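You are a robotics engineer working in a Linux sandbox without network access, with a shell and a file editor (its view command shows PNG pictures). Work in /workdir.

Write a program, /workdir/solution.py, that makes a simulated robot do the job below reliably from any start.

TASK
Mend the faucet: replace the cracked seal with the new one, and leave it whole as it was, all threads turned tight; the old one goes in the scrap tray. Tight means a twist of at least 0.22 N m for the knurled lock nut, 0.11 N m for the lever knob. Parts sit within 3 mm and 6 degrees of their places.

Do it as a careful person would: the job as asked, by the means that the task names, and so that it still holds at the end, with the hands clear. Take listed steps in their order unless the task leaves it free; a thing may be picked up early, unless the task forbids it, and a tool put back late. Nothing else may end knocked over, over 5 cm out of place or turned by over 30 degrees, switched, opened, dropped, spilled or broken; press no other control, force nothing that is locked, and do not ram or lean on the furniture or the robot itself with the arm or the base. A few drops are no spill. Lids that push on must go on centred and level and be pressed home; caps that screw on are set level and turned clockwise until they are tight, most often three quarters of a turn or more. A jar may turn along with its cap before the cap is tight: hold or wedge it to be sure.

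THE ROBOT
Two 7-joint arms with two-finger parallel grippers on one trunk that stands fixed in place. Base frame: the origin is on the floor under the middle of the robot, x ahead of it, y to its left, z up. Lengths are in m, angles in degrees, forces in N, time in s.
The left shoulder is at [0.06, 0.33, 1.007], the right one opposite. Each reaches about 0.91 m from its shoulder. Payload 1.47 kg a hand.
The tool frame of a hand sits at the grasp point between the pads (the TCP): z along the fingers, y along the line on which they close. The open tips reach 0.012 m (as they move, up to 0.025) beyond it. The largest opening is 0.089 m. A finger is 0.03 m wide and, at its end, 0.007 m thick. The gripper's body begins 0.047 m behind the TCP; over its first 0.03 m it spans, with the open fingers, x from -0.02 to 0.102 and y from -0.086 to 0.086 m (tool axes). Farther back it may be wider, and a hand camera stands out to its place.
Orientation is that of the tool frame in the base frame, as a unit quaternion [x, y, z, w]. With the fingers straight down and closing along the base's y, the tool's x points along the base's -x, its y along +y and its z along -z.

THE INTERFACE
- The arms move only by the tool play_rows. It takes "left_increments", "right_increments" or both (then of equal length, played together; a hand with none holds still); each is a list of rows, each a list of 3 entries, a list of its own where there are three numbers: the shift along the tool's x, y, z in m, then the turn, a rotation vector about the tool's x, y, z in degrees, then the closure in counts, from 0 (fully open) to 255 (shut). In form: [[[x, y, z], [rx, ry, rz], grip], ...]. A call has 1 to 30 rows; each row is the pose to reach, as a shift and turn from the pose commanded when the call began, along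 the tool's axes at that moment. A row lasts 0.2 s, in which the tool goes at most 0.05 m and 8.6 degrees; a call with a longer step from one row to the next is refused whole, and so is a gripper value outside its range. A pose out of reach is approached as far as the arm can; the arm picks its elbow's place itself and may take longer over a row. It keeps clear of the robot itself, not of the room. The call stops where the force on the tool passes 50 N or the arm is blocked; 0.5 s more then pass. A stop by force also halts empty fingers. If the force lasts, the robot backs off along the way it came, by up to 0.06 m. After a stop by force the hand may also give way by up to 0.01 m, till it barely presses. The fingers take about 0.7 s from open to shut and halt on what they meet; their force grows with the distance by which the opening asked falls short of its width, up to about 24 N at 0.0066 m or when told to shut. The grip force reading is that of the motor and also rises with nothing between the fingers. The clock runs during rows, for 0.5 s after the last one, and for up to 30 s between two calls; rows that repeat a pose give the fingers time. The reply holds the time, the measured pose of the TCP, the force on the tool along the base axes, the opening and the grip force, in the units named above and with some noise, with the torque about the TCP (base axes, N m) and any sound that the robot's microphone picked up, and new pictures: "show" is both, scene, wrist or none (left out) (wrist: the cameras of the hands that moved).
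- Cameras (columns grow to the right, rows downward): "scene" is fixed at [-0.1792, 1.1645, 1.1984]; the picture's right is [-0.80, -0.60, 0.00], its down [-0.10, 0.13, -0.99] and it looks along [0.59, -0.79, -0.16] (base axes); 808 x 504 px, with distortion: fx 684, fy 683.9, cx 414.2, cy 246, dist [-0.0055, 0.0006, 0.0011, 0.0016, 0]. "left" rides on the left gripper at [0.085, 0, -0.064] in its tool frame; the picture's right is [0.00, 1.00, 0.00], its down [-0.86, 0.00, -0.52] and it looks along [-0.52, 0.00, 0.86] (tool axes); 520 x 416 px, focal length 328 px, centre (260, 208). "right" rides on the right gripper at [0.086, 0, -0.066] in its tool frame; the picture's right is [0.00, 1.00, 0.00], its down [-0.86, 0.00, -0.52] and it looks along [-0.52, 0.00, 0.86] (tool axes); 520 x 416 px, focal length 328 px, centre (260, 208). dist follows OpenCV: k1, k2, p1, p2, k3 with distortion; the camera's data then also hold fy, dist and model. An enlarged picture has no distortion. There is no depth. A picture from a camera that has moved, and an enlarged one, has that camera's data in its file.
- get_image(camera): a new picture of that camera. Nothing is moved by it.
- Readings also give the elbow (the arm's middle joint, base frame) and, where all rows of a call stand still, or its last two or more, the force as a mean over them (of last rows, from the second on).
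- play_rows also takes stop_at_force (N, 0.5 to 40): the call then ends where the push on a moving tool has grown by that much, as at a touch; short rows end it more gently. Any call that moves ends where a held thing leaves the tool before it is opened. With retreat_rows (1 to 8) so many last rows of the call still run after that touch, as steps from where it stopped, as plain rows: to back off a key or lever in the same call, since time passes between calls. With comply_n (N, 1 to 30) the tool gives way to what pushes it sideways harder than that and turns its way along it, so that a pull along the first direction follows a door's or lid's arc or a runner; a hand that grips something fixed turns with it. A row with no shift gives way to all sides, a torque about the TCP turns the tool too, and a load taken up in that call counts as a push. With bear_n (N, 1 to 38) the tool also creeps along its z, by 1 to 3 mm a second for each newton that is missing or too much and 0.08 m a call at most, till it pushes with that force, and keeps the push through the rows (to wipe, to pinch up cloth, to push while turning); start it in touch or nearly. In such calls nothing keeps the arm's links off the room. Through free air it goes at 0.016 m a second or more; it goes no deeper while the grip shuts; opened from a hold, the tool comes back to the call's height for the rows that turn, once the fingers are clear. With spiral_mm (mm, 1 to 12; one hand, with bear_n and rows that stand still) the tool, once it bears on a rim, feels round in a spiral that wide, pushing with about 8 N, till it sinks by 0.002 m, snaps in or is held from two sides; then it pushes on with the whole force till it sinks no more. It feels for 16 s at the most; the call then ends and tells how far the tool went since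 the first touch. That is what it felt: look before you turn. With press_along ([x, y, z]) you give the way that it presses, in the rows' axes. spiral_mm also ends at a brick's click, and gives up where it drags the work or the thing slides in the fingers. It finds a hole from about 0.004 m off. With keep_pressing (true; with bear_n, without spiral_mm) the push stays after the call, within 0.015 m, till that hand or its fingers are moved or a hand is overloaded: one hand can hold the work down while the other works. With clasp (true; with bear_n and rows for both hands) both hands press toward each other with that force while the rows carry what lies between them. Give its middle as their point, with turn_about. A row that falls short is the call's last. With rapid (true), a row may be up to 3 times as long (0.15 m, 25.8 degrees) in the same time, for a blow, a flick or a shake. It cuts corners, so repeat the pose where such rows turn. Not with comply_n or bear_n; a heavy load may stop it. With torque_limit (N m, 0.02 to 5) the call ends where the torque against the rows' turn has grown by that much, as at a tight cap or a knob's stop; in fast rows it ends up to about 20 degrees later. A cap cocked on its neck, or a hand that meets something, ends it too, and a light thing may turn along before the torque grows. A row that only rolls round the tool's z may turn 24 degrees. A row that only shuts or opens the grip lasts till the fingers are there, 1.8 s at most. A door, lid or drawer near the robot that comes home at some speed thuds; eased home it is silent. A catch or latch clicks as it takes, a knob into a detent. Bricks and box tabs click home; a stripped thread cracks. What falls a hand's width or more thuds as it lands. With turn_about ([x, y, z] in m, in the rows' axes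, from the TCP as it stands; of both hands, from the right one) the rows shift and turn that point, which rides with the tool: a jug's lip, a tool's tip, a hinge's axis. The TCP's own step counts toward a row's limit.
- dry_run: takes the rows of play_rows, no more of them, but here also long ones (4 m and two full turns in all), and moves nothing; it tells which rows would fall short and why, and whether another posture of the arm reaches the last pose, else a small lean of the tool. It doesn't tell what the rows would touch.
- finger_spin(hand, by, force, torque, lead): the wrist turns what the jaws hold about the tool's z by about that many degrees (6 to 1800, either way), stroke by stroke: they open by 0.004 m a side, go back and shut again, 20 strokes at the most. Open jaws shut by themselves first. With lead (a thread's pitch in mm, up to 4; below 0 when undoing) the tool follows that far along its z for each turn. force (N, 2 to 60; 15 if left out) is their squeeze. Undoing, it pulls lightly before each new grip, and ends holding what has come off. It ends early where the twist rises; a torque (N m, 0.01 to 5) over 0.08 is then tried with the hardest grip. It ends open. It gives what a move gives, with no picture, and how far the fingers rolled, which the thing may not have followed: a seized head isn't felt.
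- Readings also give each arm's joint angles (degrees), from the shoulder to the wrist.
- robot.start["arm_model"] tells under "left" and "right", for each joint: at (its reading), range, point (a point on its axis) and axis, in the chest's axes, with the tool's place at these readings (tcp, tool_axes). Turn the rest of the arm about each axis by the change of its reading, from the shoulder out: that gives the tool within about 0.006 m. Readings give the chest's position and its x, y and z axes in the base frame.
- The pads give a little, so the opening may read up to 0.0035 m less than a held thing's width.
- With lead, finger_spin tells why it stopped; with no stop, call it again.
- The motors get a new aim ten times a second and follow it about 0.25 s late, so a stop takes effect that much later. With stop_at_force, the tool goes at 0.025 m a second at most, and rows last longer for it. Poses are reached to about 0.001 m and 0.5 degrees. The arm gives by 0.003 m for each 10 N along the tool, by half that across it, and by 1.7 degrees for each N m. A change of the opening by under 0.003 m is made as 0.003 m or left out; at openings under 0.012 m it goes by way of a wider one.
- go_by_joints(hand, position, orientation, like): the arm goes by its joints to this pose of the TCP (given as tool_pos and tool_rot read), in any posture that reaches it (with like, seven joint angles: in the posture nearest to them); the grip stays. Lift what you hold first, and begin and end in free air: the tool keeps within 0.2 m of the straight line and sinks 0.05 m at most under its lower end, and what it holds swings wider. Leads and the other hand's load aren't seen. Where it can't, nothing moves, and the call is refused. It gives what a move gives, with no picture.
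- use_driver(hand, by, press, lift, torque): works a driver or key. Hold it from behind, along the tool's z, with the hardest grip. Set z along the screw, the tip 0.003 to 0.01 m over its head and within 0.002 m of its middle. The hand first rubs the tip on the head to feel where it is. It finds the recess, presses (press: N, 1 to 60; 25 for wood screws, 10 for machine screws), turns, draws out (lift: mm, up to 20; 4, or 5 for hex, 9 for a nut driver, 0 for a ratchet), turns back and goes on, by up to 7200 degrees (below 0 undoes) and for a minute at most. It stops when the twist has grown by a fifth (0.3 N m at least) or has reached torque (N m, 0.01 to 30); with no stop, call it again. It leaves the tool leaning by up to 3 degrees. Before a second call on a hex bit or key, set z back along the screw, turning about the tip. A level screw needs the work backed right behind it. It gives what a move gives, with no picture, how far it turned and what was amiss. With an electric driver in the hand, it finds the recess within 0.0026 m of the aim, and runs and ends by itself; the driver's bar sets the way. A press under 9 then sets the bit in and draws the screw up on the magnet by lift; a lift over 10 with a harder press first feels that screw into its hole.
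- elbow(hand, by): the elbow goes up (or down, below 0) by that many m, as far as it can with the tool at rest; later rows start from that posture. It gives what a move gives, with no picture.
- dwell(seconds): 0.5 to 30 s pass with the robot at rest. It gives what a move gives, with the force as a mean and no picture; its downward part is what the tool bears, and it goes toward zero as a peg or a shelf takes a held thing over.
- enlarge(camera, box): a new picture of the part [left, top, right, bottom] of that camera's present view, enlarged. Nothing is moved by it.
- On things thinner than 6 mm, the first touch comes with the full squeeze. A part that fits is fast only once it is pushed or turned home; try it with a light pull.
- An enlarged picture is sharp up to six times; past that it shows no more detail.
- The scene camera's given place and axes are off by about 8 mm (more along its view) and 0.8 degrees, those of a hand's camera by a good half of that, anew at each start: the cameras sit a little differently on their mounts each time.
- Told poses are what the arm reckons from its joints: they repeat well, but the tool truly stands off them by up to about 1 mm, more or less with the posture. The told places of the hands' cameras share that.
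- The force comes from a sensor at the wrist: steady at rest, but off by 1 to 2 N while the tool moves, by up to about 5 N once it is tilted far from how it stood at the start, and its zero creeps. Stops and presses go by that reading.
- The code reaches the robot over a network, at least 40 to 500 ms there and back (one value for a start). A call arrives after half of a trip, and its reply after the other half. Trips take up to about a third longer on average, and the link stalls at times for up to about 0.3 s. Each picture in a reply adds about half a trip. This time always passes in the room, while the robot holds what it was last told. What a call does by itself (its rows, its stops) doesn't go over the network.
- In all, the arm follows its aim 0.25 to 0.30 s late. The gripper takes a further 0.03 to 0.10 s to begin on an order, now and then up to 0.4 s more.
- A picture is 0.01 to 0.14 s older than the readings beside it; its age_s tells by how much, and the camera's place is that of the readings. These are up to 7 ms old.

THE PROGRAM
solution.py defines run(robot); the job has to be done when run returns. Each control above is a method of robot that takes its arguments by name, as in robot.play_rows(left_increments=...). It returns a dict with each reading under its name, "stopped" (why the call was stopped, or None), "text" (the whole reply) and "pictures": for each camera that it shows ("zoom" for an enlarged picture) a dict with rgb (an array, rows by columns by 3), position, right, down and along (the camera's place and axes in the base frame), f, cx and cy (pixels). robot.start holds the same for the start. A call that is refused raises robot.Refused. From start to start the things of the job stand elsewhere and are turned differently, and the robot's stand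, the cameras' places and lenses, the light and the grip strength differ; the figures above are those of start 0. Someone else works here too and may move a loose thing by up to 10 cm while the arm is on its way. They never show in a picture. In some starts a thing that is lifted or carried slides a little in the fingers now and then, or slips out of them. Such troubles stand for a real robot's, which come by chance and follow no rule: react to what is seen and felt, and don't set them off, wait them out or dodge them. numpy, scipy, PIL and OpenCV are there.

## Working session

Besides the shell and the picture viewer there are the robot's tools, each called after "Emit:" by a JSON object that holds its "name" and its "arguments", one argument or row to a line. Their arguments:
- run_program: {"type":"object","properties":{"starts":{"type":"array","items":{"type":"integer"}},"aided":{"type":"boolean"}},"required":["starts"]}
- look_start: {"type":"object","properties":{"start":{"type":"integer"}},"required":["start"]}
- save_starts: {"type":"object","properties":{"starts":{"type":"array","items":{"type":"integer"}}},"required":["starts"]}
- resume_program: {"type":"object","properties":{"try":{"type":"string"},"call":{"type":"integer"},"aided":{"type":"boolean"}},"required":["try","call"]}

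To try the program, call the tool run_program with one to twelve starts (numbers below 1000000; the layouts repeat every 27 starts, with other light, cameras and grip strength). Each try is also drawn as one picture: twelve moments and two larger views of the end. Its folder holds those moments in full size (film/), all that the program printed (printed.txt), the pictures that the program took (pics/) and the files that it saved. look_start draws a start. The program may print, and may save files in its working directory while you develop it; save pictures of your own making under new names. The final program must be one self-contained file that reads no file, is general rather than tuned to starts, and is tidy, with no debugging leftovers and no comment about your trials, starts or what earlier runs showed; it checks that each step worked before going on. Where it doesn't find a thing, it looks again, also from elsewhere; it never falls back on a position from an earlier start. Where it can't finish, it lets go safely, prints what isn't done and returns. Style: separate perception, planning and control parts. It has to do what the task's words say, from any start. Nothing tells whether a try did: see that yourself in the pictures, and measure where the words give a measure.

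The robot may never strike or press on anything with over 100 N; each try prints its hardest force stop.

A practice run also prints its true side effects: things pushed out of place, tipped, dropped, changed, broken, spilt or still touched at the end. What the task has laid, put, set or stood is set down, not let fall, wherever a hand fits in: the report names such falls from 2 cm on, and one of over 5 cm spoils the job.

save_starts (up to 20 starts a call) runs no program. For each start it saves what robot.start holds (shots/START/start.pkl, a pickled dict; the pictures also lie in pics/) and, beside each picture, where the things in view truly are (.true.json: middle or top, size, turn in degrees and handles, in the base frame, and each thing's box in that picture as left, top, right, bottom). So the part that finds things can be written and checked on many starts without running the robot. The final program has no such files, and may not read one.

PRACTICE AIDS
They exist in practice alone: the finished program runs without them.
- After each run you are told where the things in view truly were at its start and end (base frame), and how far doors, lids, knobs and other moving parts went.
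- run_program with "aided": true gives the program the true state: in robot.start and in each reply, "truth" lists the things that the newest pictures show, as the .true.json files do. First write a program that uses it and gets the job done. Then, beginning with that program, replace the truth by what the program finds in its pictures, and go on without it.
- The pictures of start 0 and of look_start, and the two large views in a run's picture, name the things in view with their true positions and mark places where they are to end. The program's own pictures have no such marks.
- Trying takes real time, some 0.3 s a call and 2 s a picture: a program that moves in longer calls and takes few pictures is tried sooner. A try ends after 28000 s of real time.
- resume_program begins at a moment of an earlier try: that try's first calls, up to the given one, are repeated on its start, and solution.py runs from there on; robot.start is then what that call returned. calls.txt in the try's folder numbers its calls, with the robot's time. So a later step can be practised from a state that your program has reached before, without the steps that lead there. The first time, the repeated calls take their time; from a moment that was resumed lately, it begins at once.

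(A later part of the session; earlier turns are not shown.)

Emit:
{"name": "run_program", "arguments": {
  "starts": [37,55,57,58,59,60,61,62,63,64,65,66],
  "aided": true
}}

```text
start 37: the program ran to its end; ended at 1653 s after 791 calls; force stops 0; side effects: none; picture: runs/049_start37/film.png
truly, at the start (base frame, m): new seal middle [0.485, 0.031, 0.744], turned 54.0 degrees; swivel spout middle [0.641, 0.188, 0.868], turned -70.0 degrees; blue top seal middle [0.67, 0.11, 0.871], turned -90.0 degrees; glide ring middle [0.67, 0.11, 0.88], turned -90.0 degrees; dome cover middle [0.67, 0.11, 0.905], turned -90.0 degrees; faucet lever middle [0.67, 0.079, 0.923], turned -90.0 degrees; knurled lock nut middle [0.67, 0.11, 0.891], turned -90.0 degrees; lever knob middle [0.67, 0.11, 0.943], turned -90.0 degrees; cracked seal middle [0.67, 0.11, 0.812], turned -90.0 degrees; scrap tray top [0.691, -0.057, 0.743], turned -16.0 degrees
truly, at the end (base frame, m): new seal middle [0.669, 0.111, 0.813], turned 124.0 degrees; swivel spout middle [0.641, 0.188, 0.868], turned -70.0 degrees; blue top seal middle [0.67, 0.109, 0.871], turned -91.0 degrees; glide ring middle [0.67, 0.109, 0.88], turned -91.0 degrees; dome cover middle [0.67, 0.11, 0.905], turned -89.0 degrees; faucet lever middle [0.67, 0.078, 0.923], turned -89.0 degrees; knurled lock nut middle [0.67, 0.11, 0.891], turned 41.0 degrees; lever knob middle [0.67, 0.11, 0.943], turned -60.0 degrees; cracked seal middle [0.68, -0.06, 0.748], turned -125.0 degrees; scrap tray top [0.691, -0.057, 0.743], turned -16.0 degrees; scrap tray middle [0.691, -0.057, 0.754], turned -16.0 degrees; leg socket middle [0.51, -0.397, 0.762], turned 0.0 degrees; cabinet floor panel middle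 [0.605, -0.622, 0.749], turned -90.0 degrees; leg socket middle [0.612, -0.397, 0.762], turned 0.0 degrees
The faucet is mended.
calls 791 pics 102 sim 1652.9 real 1755 cpu 41

start 55: the program ran to its end; ended at 1430 s after 722 calls; force stops 0; side effects: none; picture: runs/049_start55/film.png
truly, at the start (base frame, m): new seal middle [0.626, -0.004, 0.744], turned 81.0 degrees; swivel spout middle [0.641, 0.238, 0.868], turned -70.0 degrees; blue top seal middle [0.67, 0.16, 0.871], turned -90.0 degrees; glide ring middle [0.67, 0.16, 0.88], turned -90.0 degrees; dome cover middle [0.67, 0.16, 0.905], turned -90.0 degrees; faucet lever middle [0.67, 0.129, 0.923], turned -90.0 degrees; knurled lock nut middle [0.67, 0.16, 0.891], turned -90.0 degrees; lever knob middle [0.67, 0.16, 0.943], turned -90.0 degrees; cracked seal middle [0.67, 0.16, 0.812], turned -90.0 degrees; scrap tray top [0.645, -0.125, 0.743], turned -90.0 degrees; leg socket middle [0.51, -0.265, 0.762], turned 0.0 degrees
truly, at the end (base frame, m): swivel spout middle [0.642, 0.238, 0.868], turned -70.0 degrees; glide ring middle [0.67, 0.159, 0.88], turned -90.0 degrees; dome cover middle [0.671, 0.16, 0.905], turned -90.0 degrees; faucet lever middle [0.67, 0.129, 0.923], turned -90.0 degrees; knurled lock nut middle [0.67, 0.16, 0.891], turned -34.0 degrees; lever knob middle [0.67, 0.16, 0.943], turned -150.0 degrees; cracked seal middle [0.636, -0.123, 0.748], turned -137.0 degrees; scrap tray top [0.645, -0.125, 0.743], turned -90.0 degrees; faucet leaflet middle [0.938, -0.012, 0.873], turned -73.0 degrees; cabinet floor panel middle [0.605, -0.572, 0.749], turned -90.0 degrees; scrap tray middle [0.645, -0.125, 0.754], turned -90.0 degrees; leg socket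 middle [0.51, -0.347, 0.762], turned 0.0 degrees
The faucet is mended.
calls 722 pics 92 sim 1430.4 real 1575 cpu 27

start 57: the program ran to its end; ended at 1456 s after 762 calls; force stops 0; side effects: none; picture: runs/049_start57/film.png
truly, at the start (base frame, m): new seal middle [0.676, -0.149, 0.744], turned 161.0 degrees; swivel spout middle [0.568, 0.127, 0.868], turned -25.0 degrees; blue top seal middle [0.643, 0.092, 0.871], turned -45.0 degrees; glide ring middle [0.643, 0.092, 0.88], turned -45.0 degrees; dome cover middle [0.643, 0.092, 0.905], turned -45.0 degrees; faucet lever middle [0.666, 0.07, 0.923], turned -45.0 degrees; knurled lock nut middle [0.643, 0.092, 0.891], turned -45.0 degrees; lever knob middle [0.643, 0.092, 0.943], turned -45.0 degrees; cracked seal middle [0.643, 0.092, 0.812], turned -45.0 degrees; scrap tray top [0.766, -0.036, 0.743], turned 162.0 degrees
truly, at the end (base frame, m): new seal middle [0.643, 0.092, 0.813], turned -170.0 degrees; swivel spout middle [0.568, 0.128, 0.868], turned -26.0 degrees; blue top seal middle [0.644, 0.091, 0.871], turned -49.0 degrees; glide ring middle [0.644, 0.091, 0.88], turned -47.0 degrees; dome cover middle [0.643, 0.092, 0.905], turned -45.0 degrees; faucet lever middle [0.666, 0.07, 0.923], turned -44.0 degrees; knurled lock nut middle [0.643, 0.092, 0.891], turned 71.0 degrees; lever knob middle [0.643, 0.092, 0.943], turned -174.0 degrees; cracked seal middle [0.756, -0.034, 0.748], turned -79.0 degrees; scrap tray top [0.766, -0.036, 0.743], turned 162.0 degrees; scrap tray middle [0.766, -0.036, 0.754], turned 162.0 degrees; faucet leaflet middle [0.966, 0.137, 0.873], turned -46.0 degrees
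The faucet is mended.
calls 762 pics 98 sim 1455.9 real 1632 cpu 34

start 58: the program ran to its end; ended at 1580 s after 797 calls; force stops 0; side effects: none; picture: runs/049_start58/film.png
truly, at the start (base frame, m): new seal middle [0.733, -0.009, 0.744], turned 0.0 degrees; swivel spout middle [0.641, 0.288, 0.868], turned -70.0 degrees; blue top seal middle [0.67, 0.21, 0.871], turned -90.0 degrees; glide ring middle [0.67, 0.21, 0.88], turned -90.0 degrees; dome cover middle [0.67, 0.21, 0.905], turned -90.0 degrees; faucet lever middle [0.67, 0.179, 0.923], turned -90.0 degrees; knurled lock nut middle [0.67, 0.21, 0.891], turned -90.0 degrees; lever knob middle [0.67, 0.21, 0.943], turned -90.0 degrees; cracked seal middle [0.67, 0.21, 0.812], turned -90.0 degrees; scrap tray top [0.557, 0.014, 0.743], turned -149.0 degrees
truly, at the end (base frame, m): new seal middle [0.67, 0.211, 0.812], turned 68.0 degrees; swivel spout middle [0.642, 0.288, 0.868], turned -70.0 degrees; blue top seal middle [0.67, 0.209, 0.871], turned -92.0 degrees; glide ring middle [0.67, 0.209, 0.88], turned -76.0 degrees; dome cover middle [0.67, 0.21, 0.905], turned -106.0 degrees; faucet lever middle [0.67, 0.179, 0.923], turned -91.0 degrees; knurled lock nut middle [0.67, 0.21, 0.891], turned 34.0 degrees; lever knob middle [0.67, 0.21, 0.943], turned -145.0 degrees; cracked seal middle [0.551, 0.012, 0.748], turned -102.0 degrees; scrap tray top [0.557, 0.014, 0.743], turned -149.0 degrees; scrap tray middle [0.557, 0.014, 0.754], turned -149.0 degrees; faucet leaflet middle [0.925, 0.05, 0.873], turned -104.0 degrees; cabinet floor panel middle [0.605, -0.522, 0.749], turned -90.0 degrees
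The faucet is mended.
calls 797 pics 93 sim 1580.0 real 1836 cpu 28

start 59: the program ran to its end; ended at 1416 s after 740 calls; force stops 0; side effects: none; picture: runs/049_start59/film.png
truly, at the start (base frame, m): new seal middle [0.489, 0.139, 0.744], turned -39.0 degrees; swivel spout middle [0.641, 0.188, 0.868], turned -70.0 degrees; blue top seal middle [0.67, 0.11, 0.871], turned -90.0 degrees; glide ring middle [0.67, 0.11, 0.88], turned -90.0 degrees; dome cover middle [0.67, 0.11, 0.905], turned -90.0 degrees; faucet lever middle [0.67, 0.079, 0.923], turned -90.0 degrees; knurled lock nut middle [0.67, 0.11, 0.891], turned -90.0 degrees; lever knob middle [0.67, 0.11, 0.943], turned -90.0 degrees; cracked seal middle [0.67, 0.11, 0.812], turned -90.0 degrees; scrap tray top [0.645, -0.175, 0.743], turned -90.0 degrees
truly, at the end (base frame, m): new seal middle [0.67, 0.11, 0.813], turned 17.0 degrees; swivel spout middle [0.641, 0.188, 0.868], turned -70.0 degrees; blue top seal middle [0.67, 0.109, 0.871], turned -90.0 degrees; glide ring middle [0.67, 0.109, 0.88], turned -89.0 degrees; dome cover middle [0.671, 0.11, 0.905], turned -89.0 degrees; faucet lever middle [0.67, 0.078, 0.923], turned -90.0 degrees; knurled lock nut middle [0.67, 0.11, 0.891], turned 47.0 degrees; lever knob middle [0.67, 0.11, 0.943], turned -146.0 degrees; cracked seal middle [0.638, -0.171, 0.748], turned -143.0 degrees; scrap tray top [0.645, -0.175, 0.743], turned -90.0 degrees; leg socket middle [0.51, -0.397, 0.762], turned 0.0 degrees; cabinet floor panel middle [0.605, -0.622, 0.749], turned -90.0 degrees; scrap tray middle [0.645, -0.175, 0.754], turned -90.0 degrees; leg socket middle [0.612, -0.397, 0.762], turned 0.0 degrees
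The faucet is mended.
calls 740 pics 92 sim 1415.9 real 1548 cpu 27

start 60: the program ran to its end; ended at 1617 s after 734 calls; force stops 0; side effects: none; picture: runs/049_start60/film.png
truly, at the start (base frame, m): new seal middle [0.603, 0.048, 0.744], turned -57.0 degrees; swivel spout middle [0.641, 0.238, 0.868], turned -70.0 degrees; blue top seal middle [0.67, 0.16, 0.871], turned -90.0 degrees; glide ring middle [0.67, 0.16, 0.88], turned -90.0 degrees; dome cover middle [0.67, 0.16, 0.905], turned -90.0 degrees; faucet lever middle [0.67, 0.129, 0.923], turned -90.0 degrees; knurled lock nut middle [0.67, 0.16, 0.891], turned -90.0 degrees; lever knob middle [0.67, 0.16, 0.943], turned -90.0 degrees; cracked seal middle [0.67, 0.16, 0.812], turned -90.0 degrees; scrap tray top [0.612, -0.07, 0.743], turned -13.0 degrees
truly, at the end (base frame, m): new seal middle [0.669, 0.161, 0.813], turned 102.0 degrees; swivel spout middle [0.64, 0.237, 0.868], turned -69.0 degrees; blue top seal middle [0.67, 0.159, 0.871], turned -90.0 degrees; glide ring middle [0.67, 0.159, 0.88], turned -88.0 degrees; dome cover middle [0.67, 0.16, 0.905], turned -90.0 degrees; faucet lever middle [0.67, 0.129, 0.923], turned -89.0 degrees; knurled lock nut middle [0.67, 0.16, 0.891], turned 33.0 degrees; lever knob middle [0.67, 0.16, 0.943], turned -159.0 degrees; cracked seal middle [0.605, -0.07, 0.748], turned -125.0 degrees; scrap tray top [0.612, -0.07, 0.743], turned -13.0 degrees; scrap tray middle [0.612, -0.07, 0.754], turned -13.0 degrees; cabinet floor panel middle [0.605, -0.572, 0.749], turned -90.0 degrees; faucet leaflet middle [0.922, -0.03, 0.873], turned -93.0 degrees; leg socket middle [0.51, -0.347, 0.762], turned 0.0 degrees
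The faucet is mended.
calls 734 pics 88 sim 1616.9 real 1791 cpu 26

start 61: the program ran to its end; ended at 1584 s after 783 calls; force stops 0; side effects: none; picture: runs/049_start61/film.png
truly, at the start (base frame, m): new seal middle [0.607, 0.193, 0.744], turned -171.0 degrees; swivel spout middle [0.641, 0.138, 0.868], turned -70.0 degrees; blue top seal middle [0.67, 0.06, 0.871], turned -90.0 degrees; glide ring middle [0.67, 0.06, 0.88], turned -90.0 degrees; dome cover middle [0.67, 0.06, 0.905], turned -90.0 degrees; faucet lever middle [0.67, 0.029, 0.923], turned -90.0 degrees; knurled lock nut middle [0.67, 0.06, 0.891], turned -90.0 degrees; lever knob middle [0.67, 0.06, 0.943], turned -90.0 degrees; cracked seal middle [0.67, 0.06, 0.812], turned -90.0 degrees; scrap tray top [0.645, -0.225, 0.743], turned -90.0 degrees
truly, at the end (base frame, m): new seal middle [0.67, 0.059, 0.812], turned -106.0 degrees; swivel spout middle [0.642, 0.138, 0.868], turned -70.0 degrees; glide ring middle [0.67, 0.06, 0.88], turned -93.0 degrees; dome cover middle [0.67, 0.06, 0.905], turned -74.0 degrees; faucet lever middle [0.67, 0.028, 0.923], turned -90.0 degrees; knurled lock nut middle [0.67, 0.06, 0.891], turned 34.0 degrees; lever knob middle [0.67, 0.06, 0.943], turned -150.0 degrees; leg socket middle [0.51, -0.447, 0.762], turned 0.0 degrees; cabinet floor panel middle [0.605, -0.672, 0.749], turned -90.0 degrees; leg socket middle [0.51, -0.365, 0.762], turned 0.0 degrees; leg socket middle [0.612, -0.447, 0.762], turned 0.0 degrees; scrap tray middle [0.645, -0.225, 0.754], turned -90.0 degrees
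The faucet is mended.
calls 783 pics 101 sim 1584.4 real 1724 cpu 30

start 62: the program ran to its end; ended at 1839 s after 925 calls; force stops 0; side effects: none; picture: runs/049_start62/film.png
truly, at the start (base frame, m): new seal middle [0.71, -0.048, 0.744], turned -90.0 degrees; swivel spout middle [0.641, 0.238, 0.868], turned -70.0 degrees; blue top seal middle [0.67, 0.16, 0.871], turned -90.0 degrees; glide ring middle [0.67, 0.16, 0.88], turned -90.0 degrees; dome cover middle [0.67, 0.16, 0.905], turned -90.0 degrees; faucet lever middle [0.67, 0.129, 0.923], turned -90.0 degrees; knurled lock nut middle [0.67, 0.16, 0.891], turned -90.0 degrees; lever knob middle [0.67, 0.16, 0.943], turned -90.0 degrees; cracked seal middle [0.67, 0.16, 0.812], turned -90.0 degrees; scrap tray top [0.594, -0.009, 0.743], turned 15.0 degrees
truly, at the end (base frame, m): new seal middle [0.669, 0.16, 0.812], turned -69.0 degrees; swivel spout middle [0.64, 0.237, 0.868], turned -69.0 degrees; blue top seal middle [0.67, 0.16, 0.871], turned -90.0 degrees; glide ring middle [0.67, 0.159, 0.88], turned -87.0 degrees; dome cover middle [0.67, 0.159, 0.905], turned -89.0 degrees; faucet lever middle [0.67, 0.128, 0.923], turned -89.0 degrees; knurled lock nut middle [0.67, 0.16, 0.891], turned -146.0 degrees; lever knob middle [0.67, 0.16, 0.943], turned -146.0 degrees; cracked seal middle [0.586, -0.014, 0.748], turned -113.0 degrees; scrap tray top [0.594, -0.009, 0.743], turned 15.0 degrees; scrap tray middle [0.594, -0.009, 0.754], turned 15.0 degrees; cabinet floor panel middle [0.605, -0.572, 0.749], turned -90.0 degrees; leg socket middle [0.51, -0.347, 0.762], turned 0.0 degrees
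The faucet is mended.
calls 925 pics 97 sim 1838.9 real 2156 cpu 30

start 63: the program ran to its end; ended at 1732 s after 829 calls; force stops 0; side effects: none; picture: runs/049_start63/film.png
truly, at the start (base frame, m): new seal middle [0.569, 0.147, 0.744], turned 104.0 degrees; swivel spout middle [0.641, 0.338, 0.868], turned -70.0 degrees; blue top seal middle [0.67, 0.26, 0.871], turned -90.0 degrees; glide ring middle [0.67, 0.26, 0.88], turned -90.0 degrees; dome cover middle [0.67, 0.26, 0.905], turned -90.0 degrees; faucet lever middle [0.67, 0.229, 0.923], turned -90.0 degrees; knurled lock nut middle [0.67, 0.26, 0.891], turned -90.0 degrees; lever knob middle [0.67, 0.26, 0.943], turned -90.0 degrees; cracked seal middle [0.67, 0.26, 0.812], turned -90.0 degrees; scrap tray top [0.645, -0.025, 0.743], turned -90.0 degrees
truly, at the end (base frame, m): new seal middle [0.67, 0.26, 0.812], turned 140.0 degrees; swivel spout middle [0.642, 0.338, 0.868], turned -71.0 degrees; blue top seal middle [0.67, 0.26, 0.871], turned -91.0 degrees; glide ring middle [0.67, 0.259, 0.88], turned -10.0 degrees; dome cover middle [0.67, 0.259, 0.905], turned -91.0 degrees; faucet lever middle [0.671, 0.229, 0.923], turned -89.0 degrees; knurled lock nut middle [0.67, 0.26, 0.891], turned -97.0 degrees; lever knob middle [0.67, 0.26, 0.943], turned 127.0 degrees; cracked seal middle [0.637, -0.028, 0.748], turned -121.0 degrees; scrap tray top [0.645, -0.025, 0.743], turned -90.0 degrees; faucet leaflet middle [0.913, 0.093, 0.873], turned -80.0 degrees; scrap tray middle [0.645, -0.025, 0.754], turned -90.0 degrees; cabinet leg middle [0.655, -0.692, 0.787], turned -90.0 degrees; cabinet floor panel middle [0.605, -0.472, 0.749], turned -90.0 degrees
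The faucet is mended.
calls 829 pics 121 sim 1731.6 real 1871 cpu 34

start 64: the program ran to its end; ended at 1585 s after 805 calls; force stops 0; side effects: none; picture: runs/049_start64/film.png
truly, at the start (base frame, m): new seal middle [0.485, 0.031, 0.744], turned 54.0 degrees; swivel spout middle [0.641, 0.188, 0.868], turned -70.0 degrees; blue top seal middle [0.67, 0.11, 0.871], turned -90.0 degrees; glide ring middle [0.67, 0.11, 0.88], turned -90.0 degrees; dome cover middle [0.67, 0.11, 0.905], turned -90.0 degrees; faucet lever middle [0.67, 0.079, 0.923], turned -90.0 degrees; knurled lock nut middle [0.67, 0.11, 0.891], turned -90.0 degrees; lever knob middle [0.67, 0.11, 0.943], turned -90.0 degrees; cracked seal middle [0.67, 0.11, 0.812], turned -90.0 degrees; scrap tray top [0.691, -0.057, 0.743], turned -16.0 degrees
truly, at the end (base frame, m): new seal middle [0.67, 0.111, 0.812], turned 123.0 degrees; swivel spout middle [0.641, 0.188, 0.868], turned -70.0 degrees; blue top seal middle [0.67, 0.109, 0.871], turned -90.0 degrees; glide ring middle [0.67, 0.109, 0.88], turned -91.0 degrees; dome cover middle [0.67, 0.11, 0.905], turned -90.0 degrees; faucet lever middle [0.671, 0.079, 0.923], turned -89.0 degrees; knurled lock nut middle [0.67, 0.11, 0.891], turned -158.0 degrees; lever knob middle [0.67, 0.11, 0.943], turned -149.0 degrees; cracked seal middle [0.682, -0.056, 0.748], turned -108.0 degrees; scrap tray top [0.691, -0.057, 0.743], turned -16.0 degrees; scrap tray middle [0.691, -0.057, 0.754], turned -16.0 degrees; leg socket middle [0.51, -0.397, 0.762], turned 0.0 degrees; cabinet floor panel middle [0.605, -0.622, 0.749], turned -90.0 degrees
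The faucet is mended.
calls 805 pics 111 sim 1585.3 real 1704 cpu 43

start 65: the program ran to its end; ended at 1648 s after 745 calls; force stops 0; side effects: none; picture: runs/049_start65/film.png
truly, at the start (base frame, m): new seal middle [0.654, 0.322, 0.744], turned -169.0 degrees; swivel spout middle [0.641, 0.288, 0.868], turned -70.0 degrees; blue top seal middle [0.67, 0.21, 0.871], turned -90.0 degrees; glide ring middle [0.67, 0.21, 0.88], turned -90.0 degrees; dome cover middle [0.67, 0.21, 0.905], turned -90.0 degrees; faucet lever middle [0.67, 0.179, 0.923], turned -90.0 degrees; knurled lock nut middle [0.67, 0.21, 0.891], turned -90.0 degrees; lever knob middle [0.67, 0.21, 0.943], turned -90.0 degrees; cracked seal middle [0.67, 0.21, 0.812], turned -90.0 degrees; scrap tray top [0.581, 0.002, 0.743], turned -148.0 degrees
truly, at the end (base frame, m): new seal middle [0.67, 0.209, 0.813], turned 145.0 degrees; swivel spout middle [0.64, 0.288, 0.868], turned -70.0 degrees; blue top seal middle [0.67, 0.209, 0.871], turned -89.0 degrees; glide ring middle [0.67, 0.209, 0.88], turned -92.0 degrees; dome cover middle [0.67, 0.21, 0.905], turned -103.0 degrees; faucet lever middle [0.671, 0.179, 0.923], turned -90.0 degrees; knurled lock nut middle [0.67, 0.21, 0.891], turned 25.0 degrees; lever knob middle [0.67, 0.21, 0.943], turned -147.0 degrees; cracked seal middle [0.572, -0.002, 0.748], turned -112.0 degrees; scrap tray top [0.581, 0.001, 0.743], turned -148.0 degrees; scrap tray middle [0.581, 0.001, 0.754], turned -148.0 degrees; cabinet floor panel middle [0.605, -0.522, 0.749], turned -90.0 degrees; faucet leaflet middle [0.933, -0.022, 0.873], turned -74.0 degrees
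The faucet is mended.
calls 745 pics 95 sim 1647.4 real 1761 cpu 33

start 66: the program ran to its end; ended at 1749 s after 748 calls; force stops 0; side effects: none; picture: runs/049_start66/film.png
truly, at the start (base frame, m): new seal middle [0.728, -0.046, 0.744], turned 178.0 degrees; swivel spout middle [0.641, 0.188, 0.868], turned -70.0 degrees; blue top seal middle [0.67, 0.11, 0.871], turned -90.0 degrees; glide ring middle [0.67, 0.11, 0.88], turned -90.0 degrees; dome cover middle [0.67, 0.11, 0.905], turned -90.0 degrees; faucet lever middle [0.67, 0.079, 0.923], turned -90.0 degrees; knurled lock nut middle [0.67, 0.11, 0.891], turned -90.0 degrees; lever knob middle [0.67, 0.11, 0.943], turned -90.0 degrees; cracked seal middle [0.67, 0.11, 0.812], turned -90.0 degrees; scrap tray top [0.573, -0.082, 0.743], turned 80.0 degrees
truly, at the end (base frame, m): new seal middle [0.67, 0.11, 0.812], turned -58.0 degrees; swivel spout middle [0.642, 0.189, 0.868], turned -71.0 degrees; blue top seal middle [0.67, 0.109, 0.871], turned -92.0 degrees; glide ring middle [0.67, 0.109, 0.88], turned -91.0 degrees; dome cover middle [0.671, 0.11, 0.905], turned -106.0 degrees; faucet lever middle [0.67, 0.078, 0.923], turned -90.0 degrees; knurled lock nut middle [0.67, 0.11, 0.891], turned -139.0 degrees; lever knob middle [0.67, 0.11, 0.943], turned -148.0 degrees; cracked seal middle [0.575, -0.068, 0.748], turned 139.0 degrees; scrap tray top [0.573, -0.082, 0.743], turned 80.0 degrees; scrap tray middle [0.573, -0.082, 0.754], turned 80.0 degrees; leg socket middle [0.51, -0.397, 0.762], turned 0.0 degrees; cabinet floor panel middle [0.605, -0.622, 0.749], turned -90.0 degrees
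The faucet is mended.
calls 748 pics 93 sim 1749.2 real 1854 cpu 28
```

```bash
cd /workdir; ls; ls runs | tail -20; wc -l dev/src/*
```

```text
dev
pics
runs
shots
solution.py
start0
048_start36
048_start37
048_start38
048_start39
048_start40
048_start54
048_start55
048_start56
049_start37
049_start55
049_start57
049_start58
049_start59
049_start60
049_start61
049_start62
049_start63
049_start64
049_start65
049_start66
   126 dev/src/a_base.py
   206 dev/src/b_shapes.py
   427 dev/src/c_perception.py
   324 dev/src/d_planning.py
   141 dev/src/e_control.py
   970 dev/src/f_job.py
  2194 total
```

```bash
cd /workdir/dev; cat src/a_base.py src/b_shapes.py
```

```text
"""Mend the faucet: strip it, swap the cracked seal for the new one, build it up again.

Parts of this file: geometry, shapes of the things, perception, planning, control, the job.
Lengths are in m, angles in degrees, forces in N.
"""
from contextlib import suppress
from dataclasses import dataclass, field, replace

import cv2
import numpy as np
from scipy import ndimage
from scipy.optimize import least_squares
from scipy.spatial.transform import Rotation


class Failure(Exception):
    """A step cannot be completed."""


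class Slipped(Failure):
    """The held part has left the fingers."""


# =============================================================================
# Geometry
# =============================================================================

UP = np.array([0.0, 0.0, 1.0])
FULL_OPENING = 0.0888
PAD_HALF_WIDTH = 0.015


def unit(vectors):
    vectors = np.asarray(vectors, float)
    return vectors / np.maximum(np.linalg.norm(vectors, axis=-1, keepdims=True), 1e-12)


def wrap(angle, period=360.0):
    return (angle + period / 2) % period - period / 2


def heading(angle):
    """Level unit vector(s) with the given azimuth."""
    angle = np.radians(angle)
    return np.stack([np.cos(angle), np.sin(angle), np.zeros_like(angle)], -1)


def azimuth(vector):
    return float(np.degrees(np.arctan2(vector[1], vector[0])))


def span(a, b):
    """Level distance between two points."""
    return float(np.hypot(a[0] - b[0], a[1] - b[1]))


def at_height(point, z):
    return np.array([point[0], point[1], z], float)


def turn(axis, angle):
    return Rotation.from_euler(axis, angle, degrees=True).as_matrix()


def tool_axes(yaw, tilt=0.0, roll=0.0):
    """Tool orientation: the camera side faces `yaw`, the fingers swing toward it by `tilt`."""
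    return turn("z", yaw) @ turn("x", roll) @ np.diag([1.0, -1.0, -1.0]) @ turn("y", tilt)


def tool_angles(axes):
    """Yaw, tilt and roll of a tool orientation."""
    yaw = azimuth(axes[:, 1]) + 90
    roll = -np.degrees(np.arcsin(np.clip(axes[2, 1], -1, 1)))
    rest = tool_axes(yaw, 0, roll).T @ axes
    return np.array([wrap(yaw), np.degrees(np.arctan2(rest[0, 2], rest[0, 0])), roll])


def tip_reach(opening):
    """How far the fingertips reach beyond the TCP at this opening."""
    return np.sqrt(0.055 ** 2 - (opening / 2 - 0.0089) ** 2) - 0.03004


class Pose:
    """A place and an orientation; `a * b` is b given in the frame a."""

    def __init__(self, origin=(0, 0, 0), axes=None):
        self.origin = np.array(origin, float)
        self.axes = np.eye(3) if axes is None else np.array(axes, float)

    def __mul__(self, other):
        return Pose(self.origin + self.axes @ other.origin, self.axes @ other.axes)

    def inverse(self):
        return Pose(-self.axes.T @ self.origin, self.axes.T)

    def to_world(self, points):
        return np.asarray(points, float) @ self.axes.T + self.origin

    def to_local(self, points):
        return (np.asarray(points, float) - self.origin) @ self.axes

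    def shifted(self, shift):
        return Pose(self.origin + shift, self.axes)

    def nudged(self, twist):
        """Shifted by twist[:3] and turned about its own origin by the rotation vector twist[3:]."""
        rotation = Rotation.from_rotvec(twist[3:], degrees=True).as_matrix()
        return Pose(self.origin + twist[:3], rotation @ self.axes)

    @property
    def yaw(self):
        return azimuth(self.axes[:, 0])

    @property
    def lean(self):
        return float(np.degrees(np.arccos(np.clip(self.axes[2, 2], -1, 1))))


def upright(origin, yaw=0.0):
    return Pose(origin, turn("z", yaw))


def tool_pose(origin, yaw, tilt=0.0):
    return Pose(origin, tool_axes(yaw, tilt))


# =============================================================================
# Shapes of the things
# =============================================================================

class Shape:
    """A body of revolution about z, given in mm by its section, with the edges that a picture shows of it.

    `section` runs anticlockwise in (radius, height); `rims` are circles and `lines` straight edges;
    `tube` is (one end, other end, radius) of a round rod that is fixed to it; `stretch` makes it oval.
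    """

    CELL = 0.0002

    def __init__(self, section=(), rims=(), lines=(), tube=None, stretch=(1, 1, 1)):
        self.stretch = np.array(stretch, float)
        self.section = np.array(section, float).reshape(-1, 2) / 1000
        self.rims = np.array(rims, float).reshape(-1, 2) / 1000
        self.lines = np.array(lines, float).reshape(-1, 2, 3) / 1000
        self.tube = tube and [np.array(value, float) / 1000 for value in tube]
        self.radius, self.height = np.vstack([self.section, self.rims, [[0, 0]]]).max(0)
        self.solid = np.zeros((int(self.height / self.CELL) + 3, int(self.radius / self.CELL) + 3), np.uint8)
        if len(self.section):
            cv2.fillPoly(self.solid, [np.round(self.section / self.CELL).astype(np.int32)], 1)
            self.solid = cv2.erode(self.solid, np.ones((3, 3), np.uint8))
            self.solid[0] = 0

    def contains(self, points):
        points = points / self.stretch
        rows = np.clip(points[..., 2] / self.CELL + 0.5, 0, self.solid.shape[0] - 1).astype(int)
        columns = np.clip(np.hypot(points[..., 0], points[..., 1]) / self.CELL + 0.5, 0, self.solid.shape[1] - 1)
        return self.solid[rows, columns.astype(int)] > 0

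    def edges(self, eye, spacing=0.002):
        """Points on the rims, lines and silhouette as seen from `eye`, and the edge's direction at each."""
        points, directions, lines = [], [], list(self.lines)
        for radius, height in self.rims:
            angles = np.linspace(0, 360, max(24, int(2 * np.pi * radius / spacing)), endpoint=False)
            points.append(radius * heading(angles) + UP * height)
            directions.append(heading(angles + 90))
        for low, high in zip(self.section, self.section[1:]):
            if high[1] - low[1] > 0.001:
                slope = (high[0] - low[0]) / (high[1] - low[1])
                cosine = (low[0] + slope * (eye[2] - low[1])) / max(np.hypot(eye[0], eye[1]), 1e-6)
                if abs(cosine) < 0.95:
                    for side in (-1, 1):
                        outward = heading(azimuth(eye) + side * np.degrees(np.arccos(cosine)))
                        lines.append([low[0] * outward + UP * low[1], high[0] * outward + UP * high[1]])
        if self.tube:
            begin, end, radius = self.tube
            along = unit(end - begin)
            to_eye = (eye - begin) - along * ((eye - begin) @ along)
            cosine = radius / np.linalg.norm(to_eye)
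            for side in (-1, 1):
                offset = radius * (cosine * unit(to_eye) + side * np.sqrt(1 - cosine ** 2) * np.cross(along, unit(to_eye)))
                lines.append([begin + offset, end + offset])
        for begin, end in lines:
            count = max(1, int(np.linalg.norm(end - begin) / spacing))
            points.append(begin + (end - begin) * (np.arange(count)[:, None] + 0.5) / count)
            directions.append(np.tile(unit(end - begin), (count, 1)))
        return np.vstack(points) * self.stretch, unit(np.vstack(directions) * self.stretch)


class Turned:
    """A shape in another attitude. Its frame lies on the table, under the middle of its round body."""

    def __init__(self, shape, axes):
        levels = shape.edges(np.ones(3))[0] @ axes[2]
        self.shape, self.radius, self.height = shape, shape.radius, np.ptp(levels)
        self.frame = Pose(at_height(-axes[:, 2] * shape.height / 2, -levels.min()), axes)

    def contains(self, points):
        return self.shape.contains(self.frame.to_local(points))

    def edges(self, eye):
        points, directions = self.shape.edges(self.frame.to_local(eye))
        return self.frame.to_world(points), directions @ self.frame.axes.T


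def ring_section(inner, outer, height):
    return [(inner, 0), (outer, 0), (outer, height), (inner, height)]


def seal_shape(width=0.0515):
    """A seal, squeezed to that width along y."""
    rims = [(25.5, 1.4), (25.5, 7.6), (19.4, 7.6), (19.4, 1.4)]
    section = [(20.8, 0), (24.1, 0), *rims[:2], (24.1, 9), (20.8, 9), *rims[2:]]
    return Shape(section, rims, stretch=(1, min(1, width / 0.0515), 1))


def square_lines(half_x, half_y, height):
    corners = [(half_x, half_y), (-half_x, half_y), (-half_x, -half_y), (half_x, -half_y)]
    return [((*corners[i - 1], height), (*corners[i], height)) for i in range(4)]


def tube_point(distance):
    """The middle of the spout's tube at this distance from its hub's axis, in the spout's frame."""
    return np.array([distance, 0, 0.0235 + 0.404 * distance])


def tube_between(near, far):
    return 1000 * tube_point(near / 1000), 1000 * tube_point(far / 1000), 9.9


DOT = Shape(rims=[(5.85, 0)])
TUBE = Shape(tube=tube_between(45, 160))
HANDLE_EDGES = [((24, side * 7.8, 12), (80, side * 7.8, 20)) for side in (-1, 1)] + [((81.5, -7, 20), (81.5, 7, 20))]
HANDLE = Shape(lines=HANDLE_EDGES)
POST = Shape([(0, 68), (18.75, 68), (18.75, 142), (17.4, 145), (16.2, 145), (16.2, 156), (15.2, 158), (12.6, 158),
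              (12.6, 171), (5.5, 172), (5.5, 192), (3, 192), (3, 201), (0, 202)],
             rims=[(12.6, 171), (15.2, 158), (16.2, 156), (18.75, 142), (2.8, 200.5)])
PEG = Shape([(0, 12), (19.1, 12), (19.1, 65.5), (16, 69), (0, 69)], rims=[(16, 69), (19.2, 65.5)],
            lines=square_lines(35, 35, 12))
FAUCET = Shape(lines=square_lines(75, 55, 55) + [np.add(edge, (0, 0, 172)) for edge in HANDLE_EDGES]
               + [np.add(edge, (-150, 95, 0)) for edge in square_lines(35, 35, 12)])
LOAD = Shape(ring_section(0, 34, 34))  # encloses any of the small parts
TRAY = Shape(lines=square_lines(55, 55, 28) + square_lines(51, 51, 28))

DOT_LEVEL = 0.2136
POST_TOP = 0.2025
SHOULDER = 0.145
SLAB_TOP = 0.055
TRAY_FLOOR, TRAY_RIM = 0.003, 0.028
PEG_FOOT, PEG_TOP = 0.012, 0.069
PEG_FROM_FAUCET = np.array([-0.150, 0.095, 0.0])
ANY = (-9, 9)


@dataclass(frozen=True, eq=False)
class Part:
    """A part of the faucet. Its frame lies in the middle of its underside.

    `seat`: the height of that point over the table when the part is in place; `width`: what the jaws read on it;
    `swatch`: (radius, height) of a circle on it that shows its colour; `colour`: the ranges of its warmth,
    greenness and brightness there, relative to the table; `grab`: how far over its underside the fingertips end;
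    `catch`: how far over its seat it meets the step of the post that guides it;
    `pitch` and `twist`: of its thread, and the twist that counts as tight; `handle`: which way along x it has one;
    `sides`: the hand's yaws from which it can be gripped, the plain one first (none: it is round);
    `hook`: how far over the peg the middle of a fallen part is swept to turn it over.
    """
    name: str
    shape: Shape
    seat: float
    width: float
    swatch: tuple
    colour: tuple
    grab: float = 0.0015
    catch: float = 0.0
    pitch: float = 0.0
    twist: float = 0.0
    rubber: bool = False
    handle: int = 0
    sides: tuple = ()
    hook: float = 0.0


CHROME = ((-1.2, 0), ANY, ANY)
KNOB = Part("lever knob",
            Shape([(0, 0), (12.2, 0), (12.2, 9), (13.3, 12), (13.3, 17), (8.75, 21.1), (0, 21.1)],
                  rims=[(5.85, 21.4), (8.75, 21.1), (13.3, 17)]),
            seat=0.1925, width=0.027, swatch=(0.003, 0.021), colour=(ANY, (-9, -0.2), ANY),
            grab=0.004, pitch=0.001, twist=0.11)
LEVER_HUB = Shape([(0, 0), (19.7, 0), (19.9, 17), (16.9, 20.6), (0, 20.6)],
                  rims=[(16.9, 20.6), (19.9, 17), (19.7, 0)])
LEVER = Part("faucet lever",
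             Shape(LEVER_HUB.section * 1000, LEVER_HUB.rims * 1000, HANDLE_EDGES + square_lines(5.3, 5.3, 20.5)),
             seat=0.172, width=0.039, swatch=(0.012, 0.0205), colour=CHROME, grab=0.003, catch=0.018,
             handle=1, sides=(0, 180, 30, -30, 150, -150))
DOME = Part("dome cover",
            Shape([(12.95, 0), (24.9, 0), (24.9, 5), (24, 8.8), (22, 11.5), (18, 13.6), (12.95, 14)],
                  rims=[(12.95, 14), (24.9, 0)]),
            seat=0.158, width=0.048, swatch=(0.018, 0.0135), colour=CHROME, catch=0.012)
NUT = Part("knurled lock nut", Shape(ring_section(17, 25.4, 13.2), rims=[(17, 13.2), (25.35, 13.2), (25.6, 0)]),
           seat=0.145, width=0.050, swatch=(0.021, 0.013), colour=((0.15, 9), (-0.1, 9), ANY), pitch=0.0015, twist=0.22)
GLIDE = Part("glide ring", Shape(ring_section(19.3, 26.5, 9), rims=[(19.3, 9), (26.8, 9), (26.5, 0)]),
             seat=0.136, width=0.053, swatch=(0.023, 0.009), colour=((-0.9, -0.1), ANY, (-0.5, 9)), catch=0.007)
SEAL = dict(shape=seal_shape(), width=0.051, swatch=(0.0225, 0.009), grab=0.001, rubber=True)
TOP_SEAL = Part("blue top seal", seat=0.127, colour=((-9, -0.7), ANY, ANY), **SEAL)
OLD_SEAL = Part("cracked seal", seat=0.068, colour=((-0.25, 0.25), (-0.2, 0.1), ANY), **SEAL)
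NEW_SEAL = Part("new seal", seat=0.068, colour=((-0.9, 0.2), ANY, (-9, -0.6)), **SEAL)
SPOUT = Part("swivel spout",
             Shape(ring_section(19.5, 25.5, 57.6), rims=[(25.7, 57.6), (19.6, 57.6), (19.6, 50.5), (19.6, 0)],
                   tube=tube_between(28, 160)),
             seat=0.077, width=0.020, swatch=(0.0227, 0.059), colour=TOP_SEAL.colour, sides=(180,))


def fallen(part, axes, underside=Shape(), **changes):
    """The part as it lies in another attitude, with the further edges of its underside."""
    rims, lines = (np.vstack(pair) * 1000 for pair in ((part.shape.rims, underside.rims), (part.shape.lines, underside.lines)))
    shape = Turned(Shape(part.shape.section * 1000, rims, lines), axes)
    return replace(part, name="fallen " + part.name, shape=shape, swatch=(part.swatch[0], shape.height - 0.002),
                   colour=CHROME if part is KNOB else part.colour, **changes)


OVER = turn("y", 180)
KNOB_UNDERSIDE = Shape(rims=[(12.2, 0), (12.2, 9), (13.3, 11.3)])
KNOB_FLANK = Shape(rims=KNOB_UNDERSIDE.rims * 1000,
                   lines=[[radius * heading(angle) + UP * height for radius, height in band] for angle in range(0, 360, 12)
                          for band in (((12.2, 1), (12.2, 8)), ((13.3, 12), (13.3, 16.5)), ((13, 17.3), (9, 20.9)))])
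FALLEN = {KNOB: [fallen(KNOB, OVER, KNOB_UNDERSIDE), fallen(KNOB, turn("y", 83), KNOB_FLANK, grab=0.006, sides=(0, 180))],
          DOME: [fallen(DOME, OVER, Shape(rims=[(14.2, 0), (12.9, 1.6)]), hook=0.0075)],
          NUT: [fallen(NUT, OVER, Shape(rims=[(18.2, 0), (17, 1.4)]), hook=0.0075)],
          LEVER: [fallen(LEVER, OVER, Shape(lines=square_lines(5.3, 5.3, 0)), handle=-1, hook=0.035)]}

SOFT_GRIP = 0.038  # the opening that carries a seal without folding it
```

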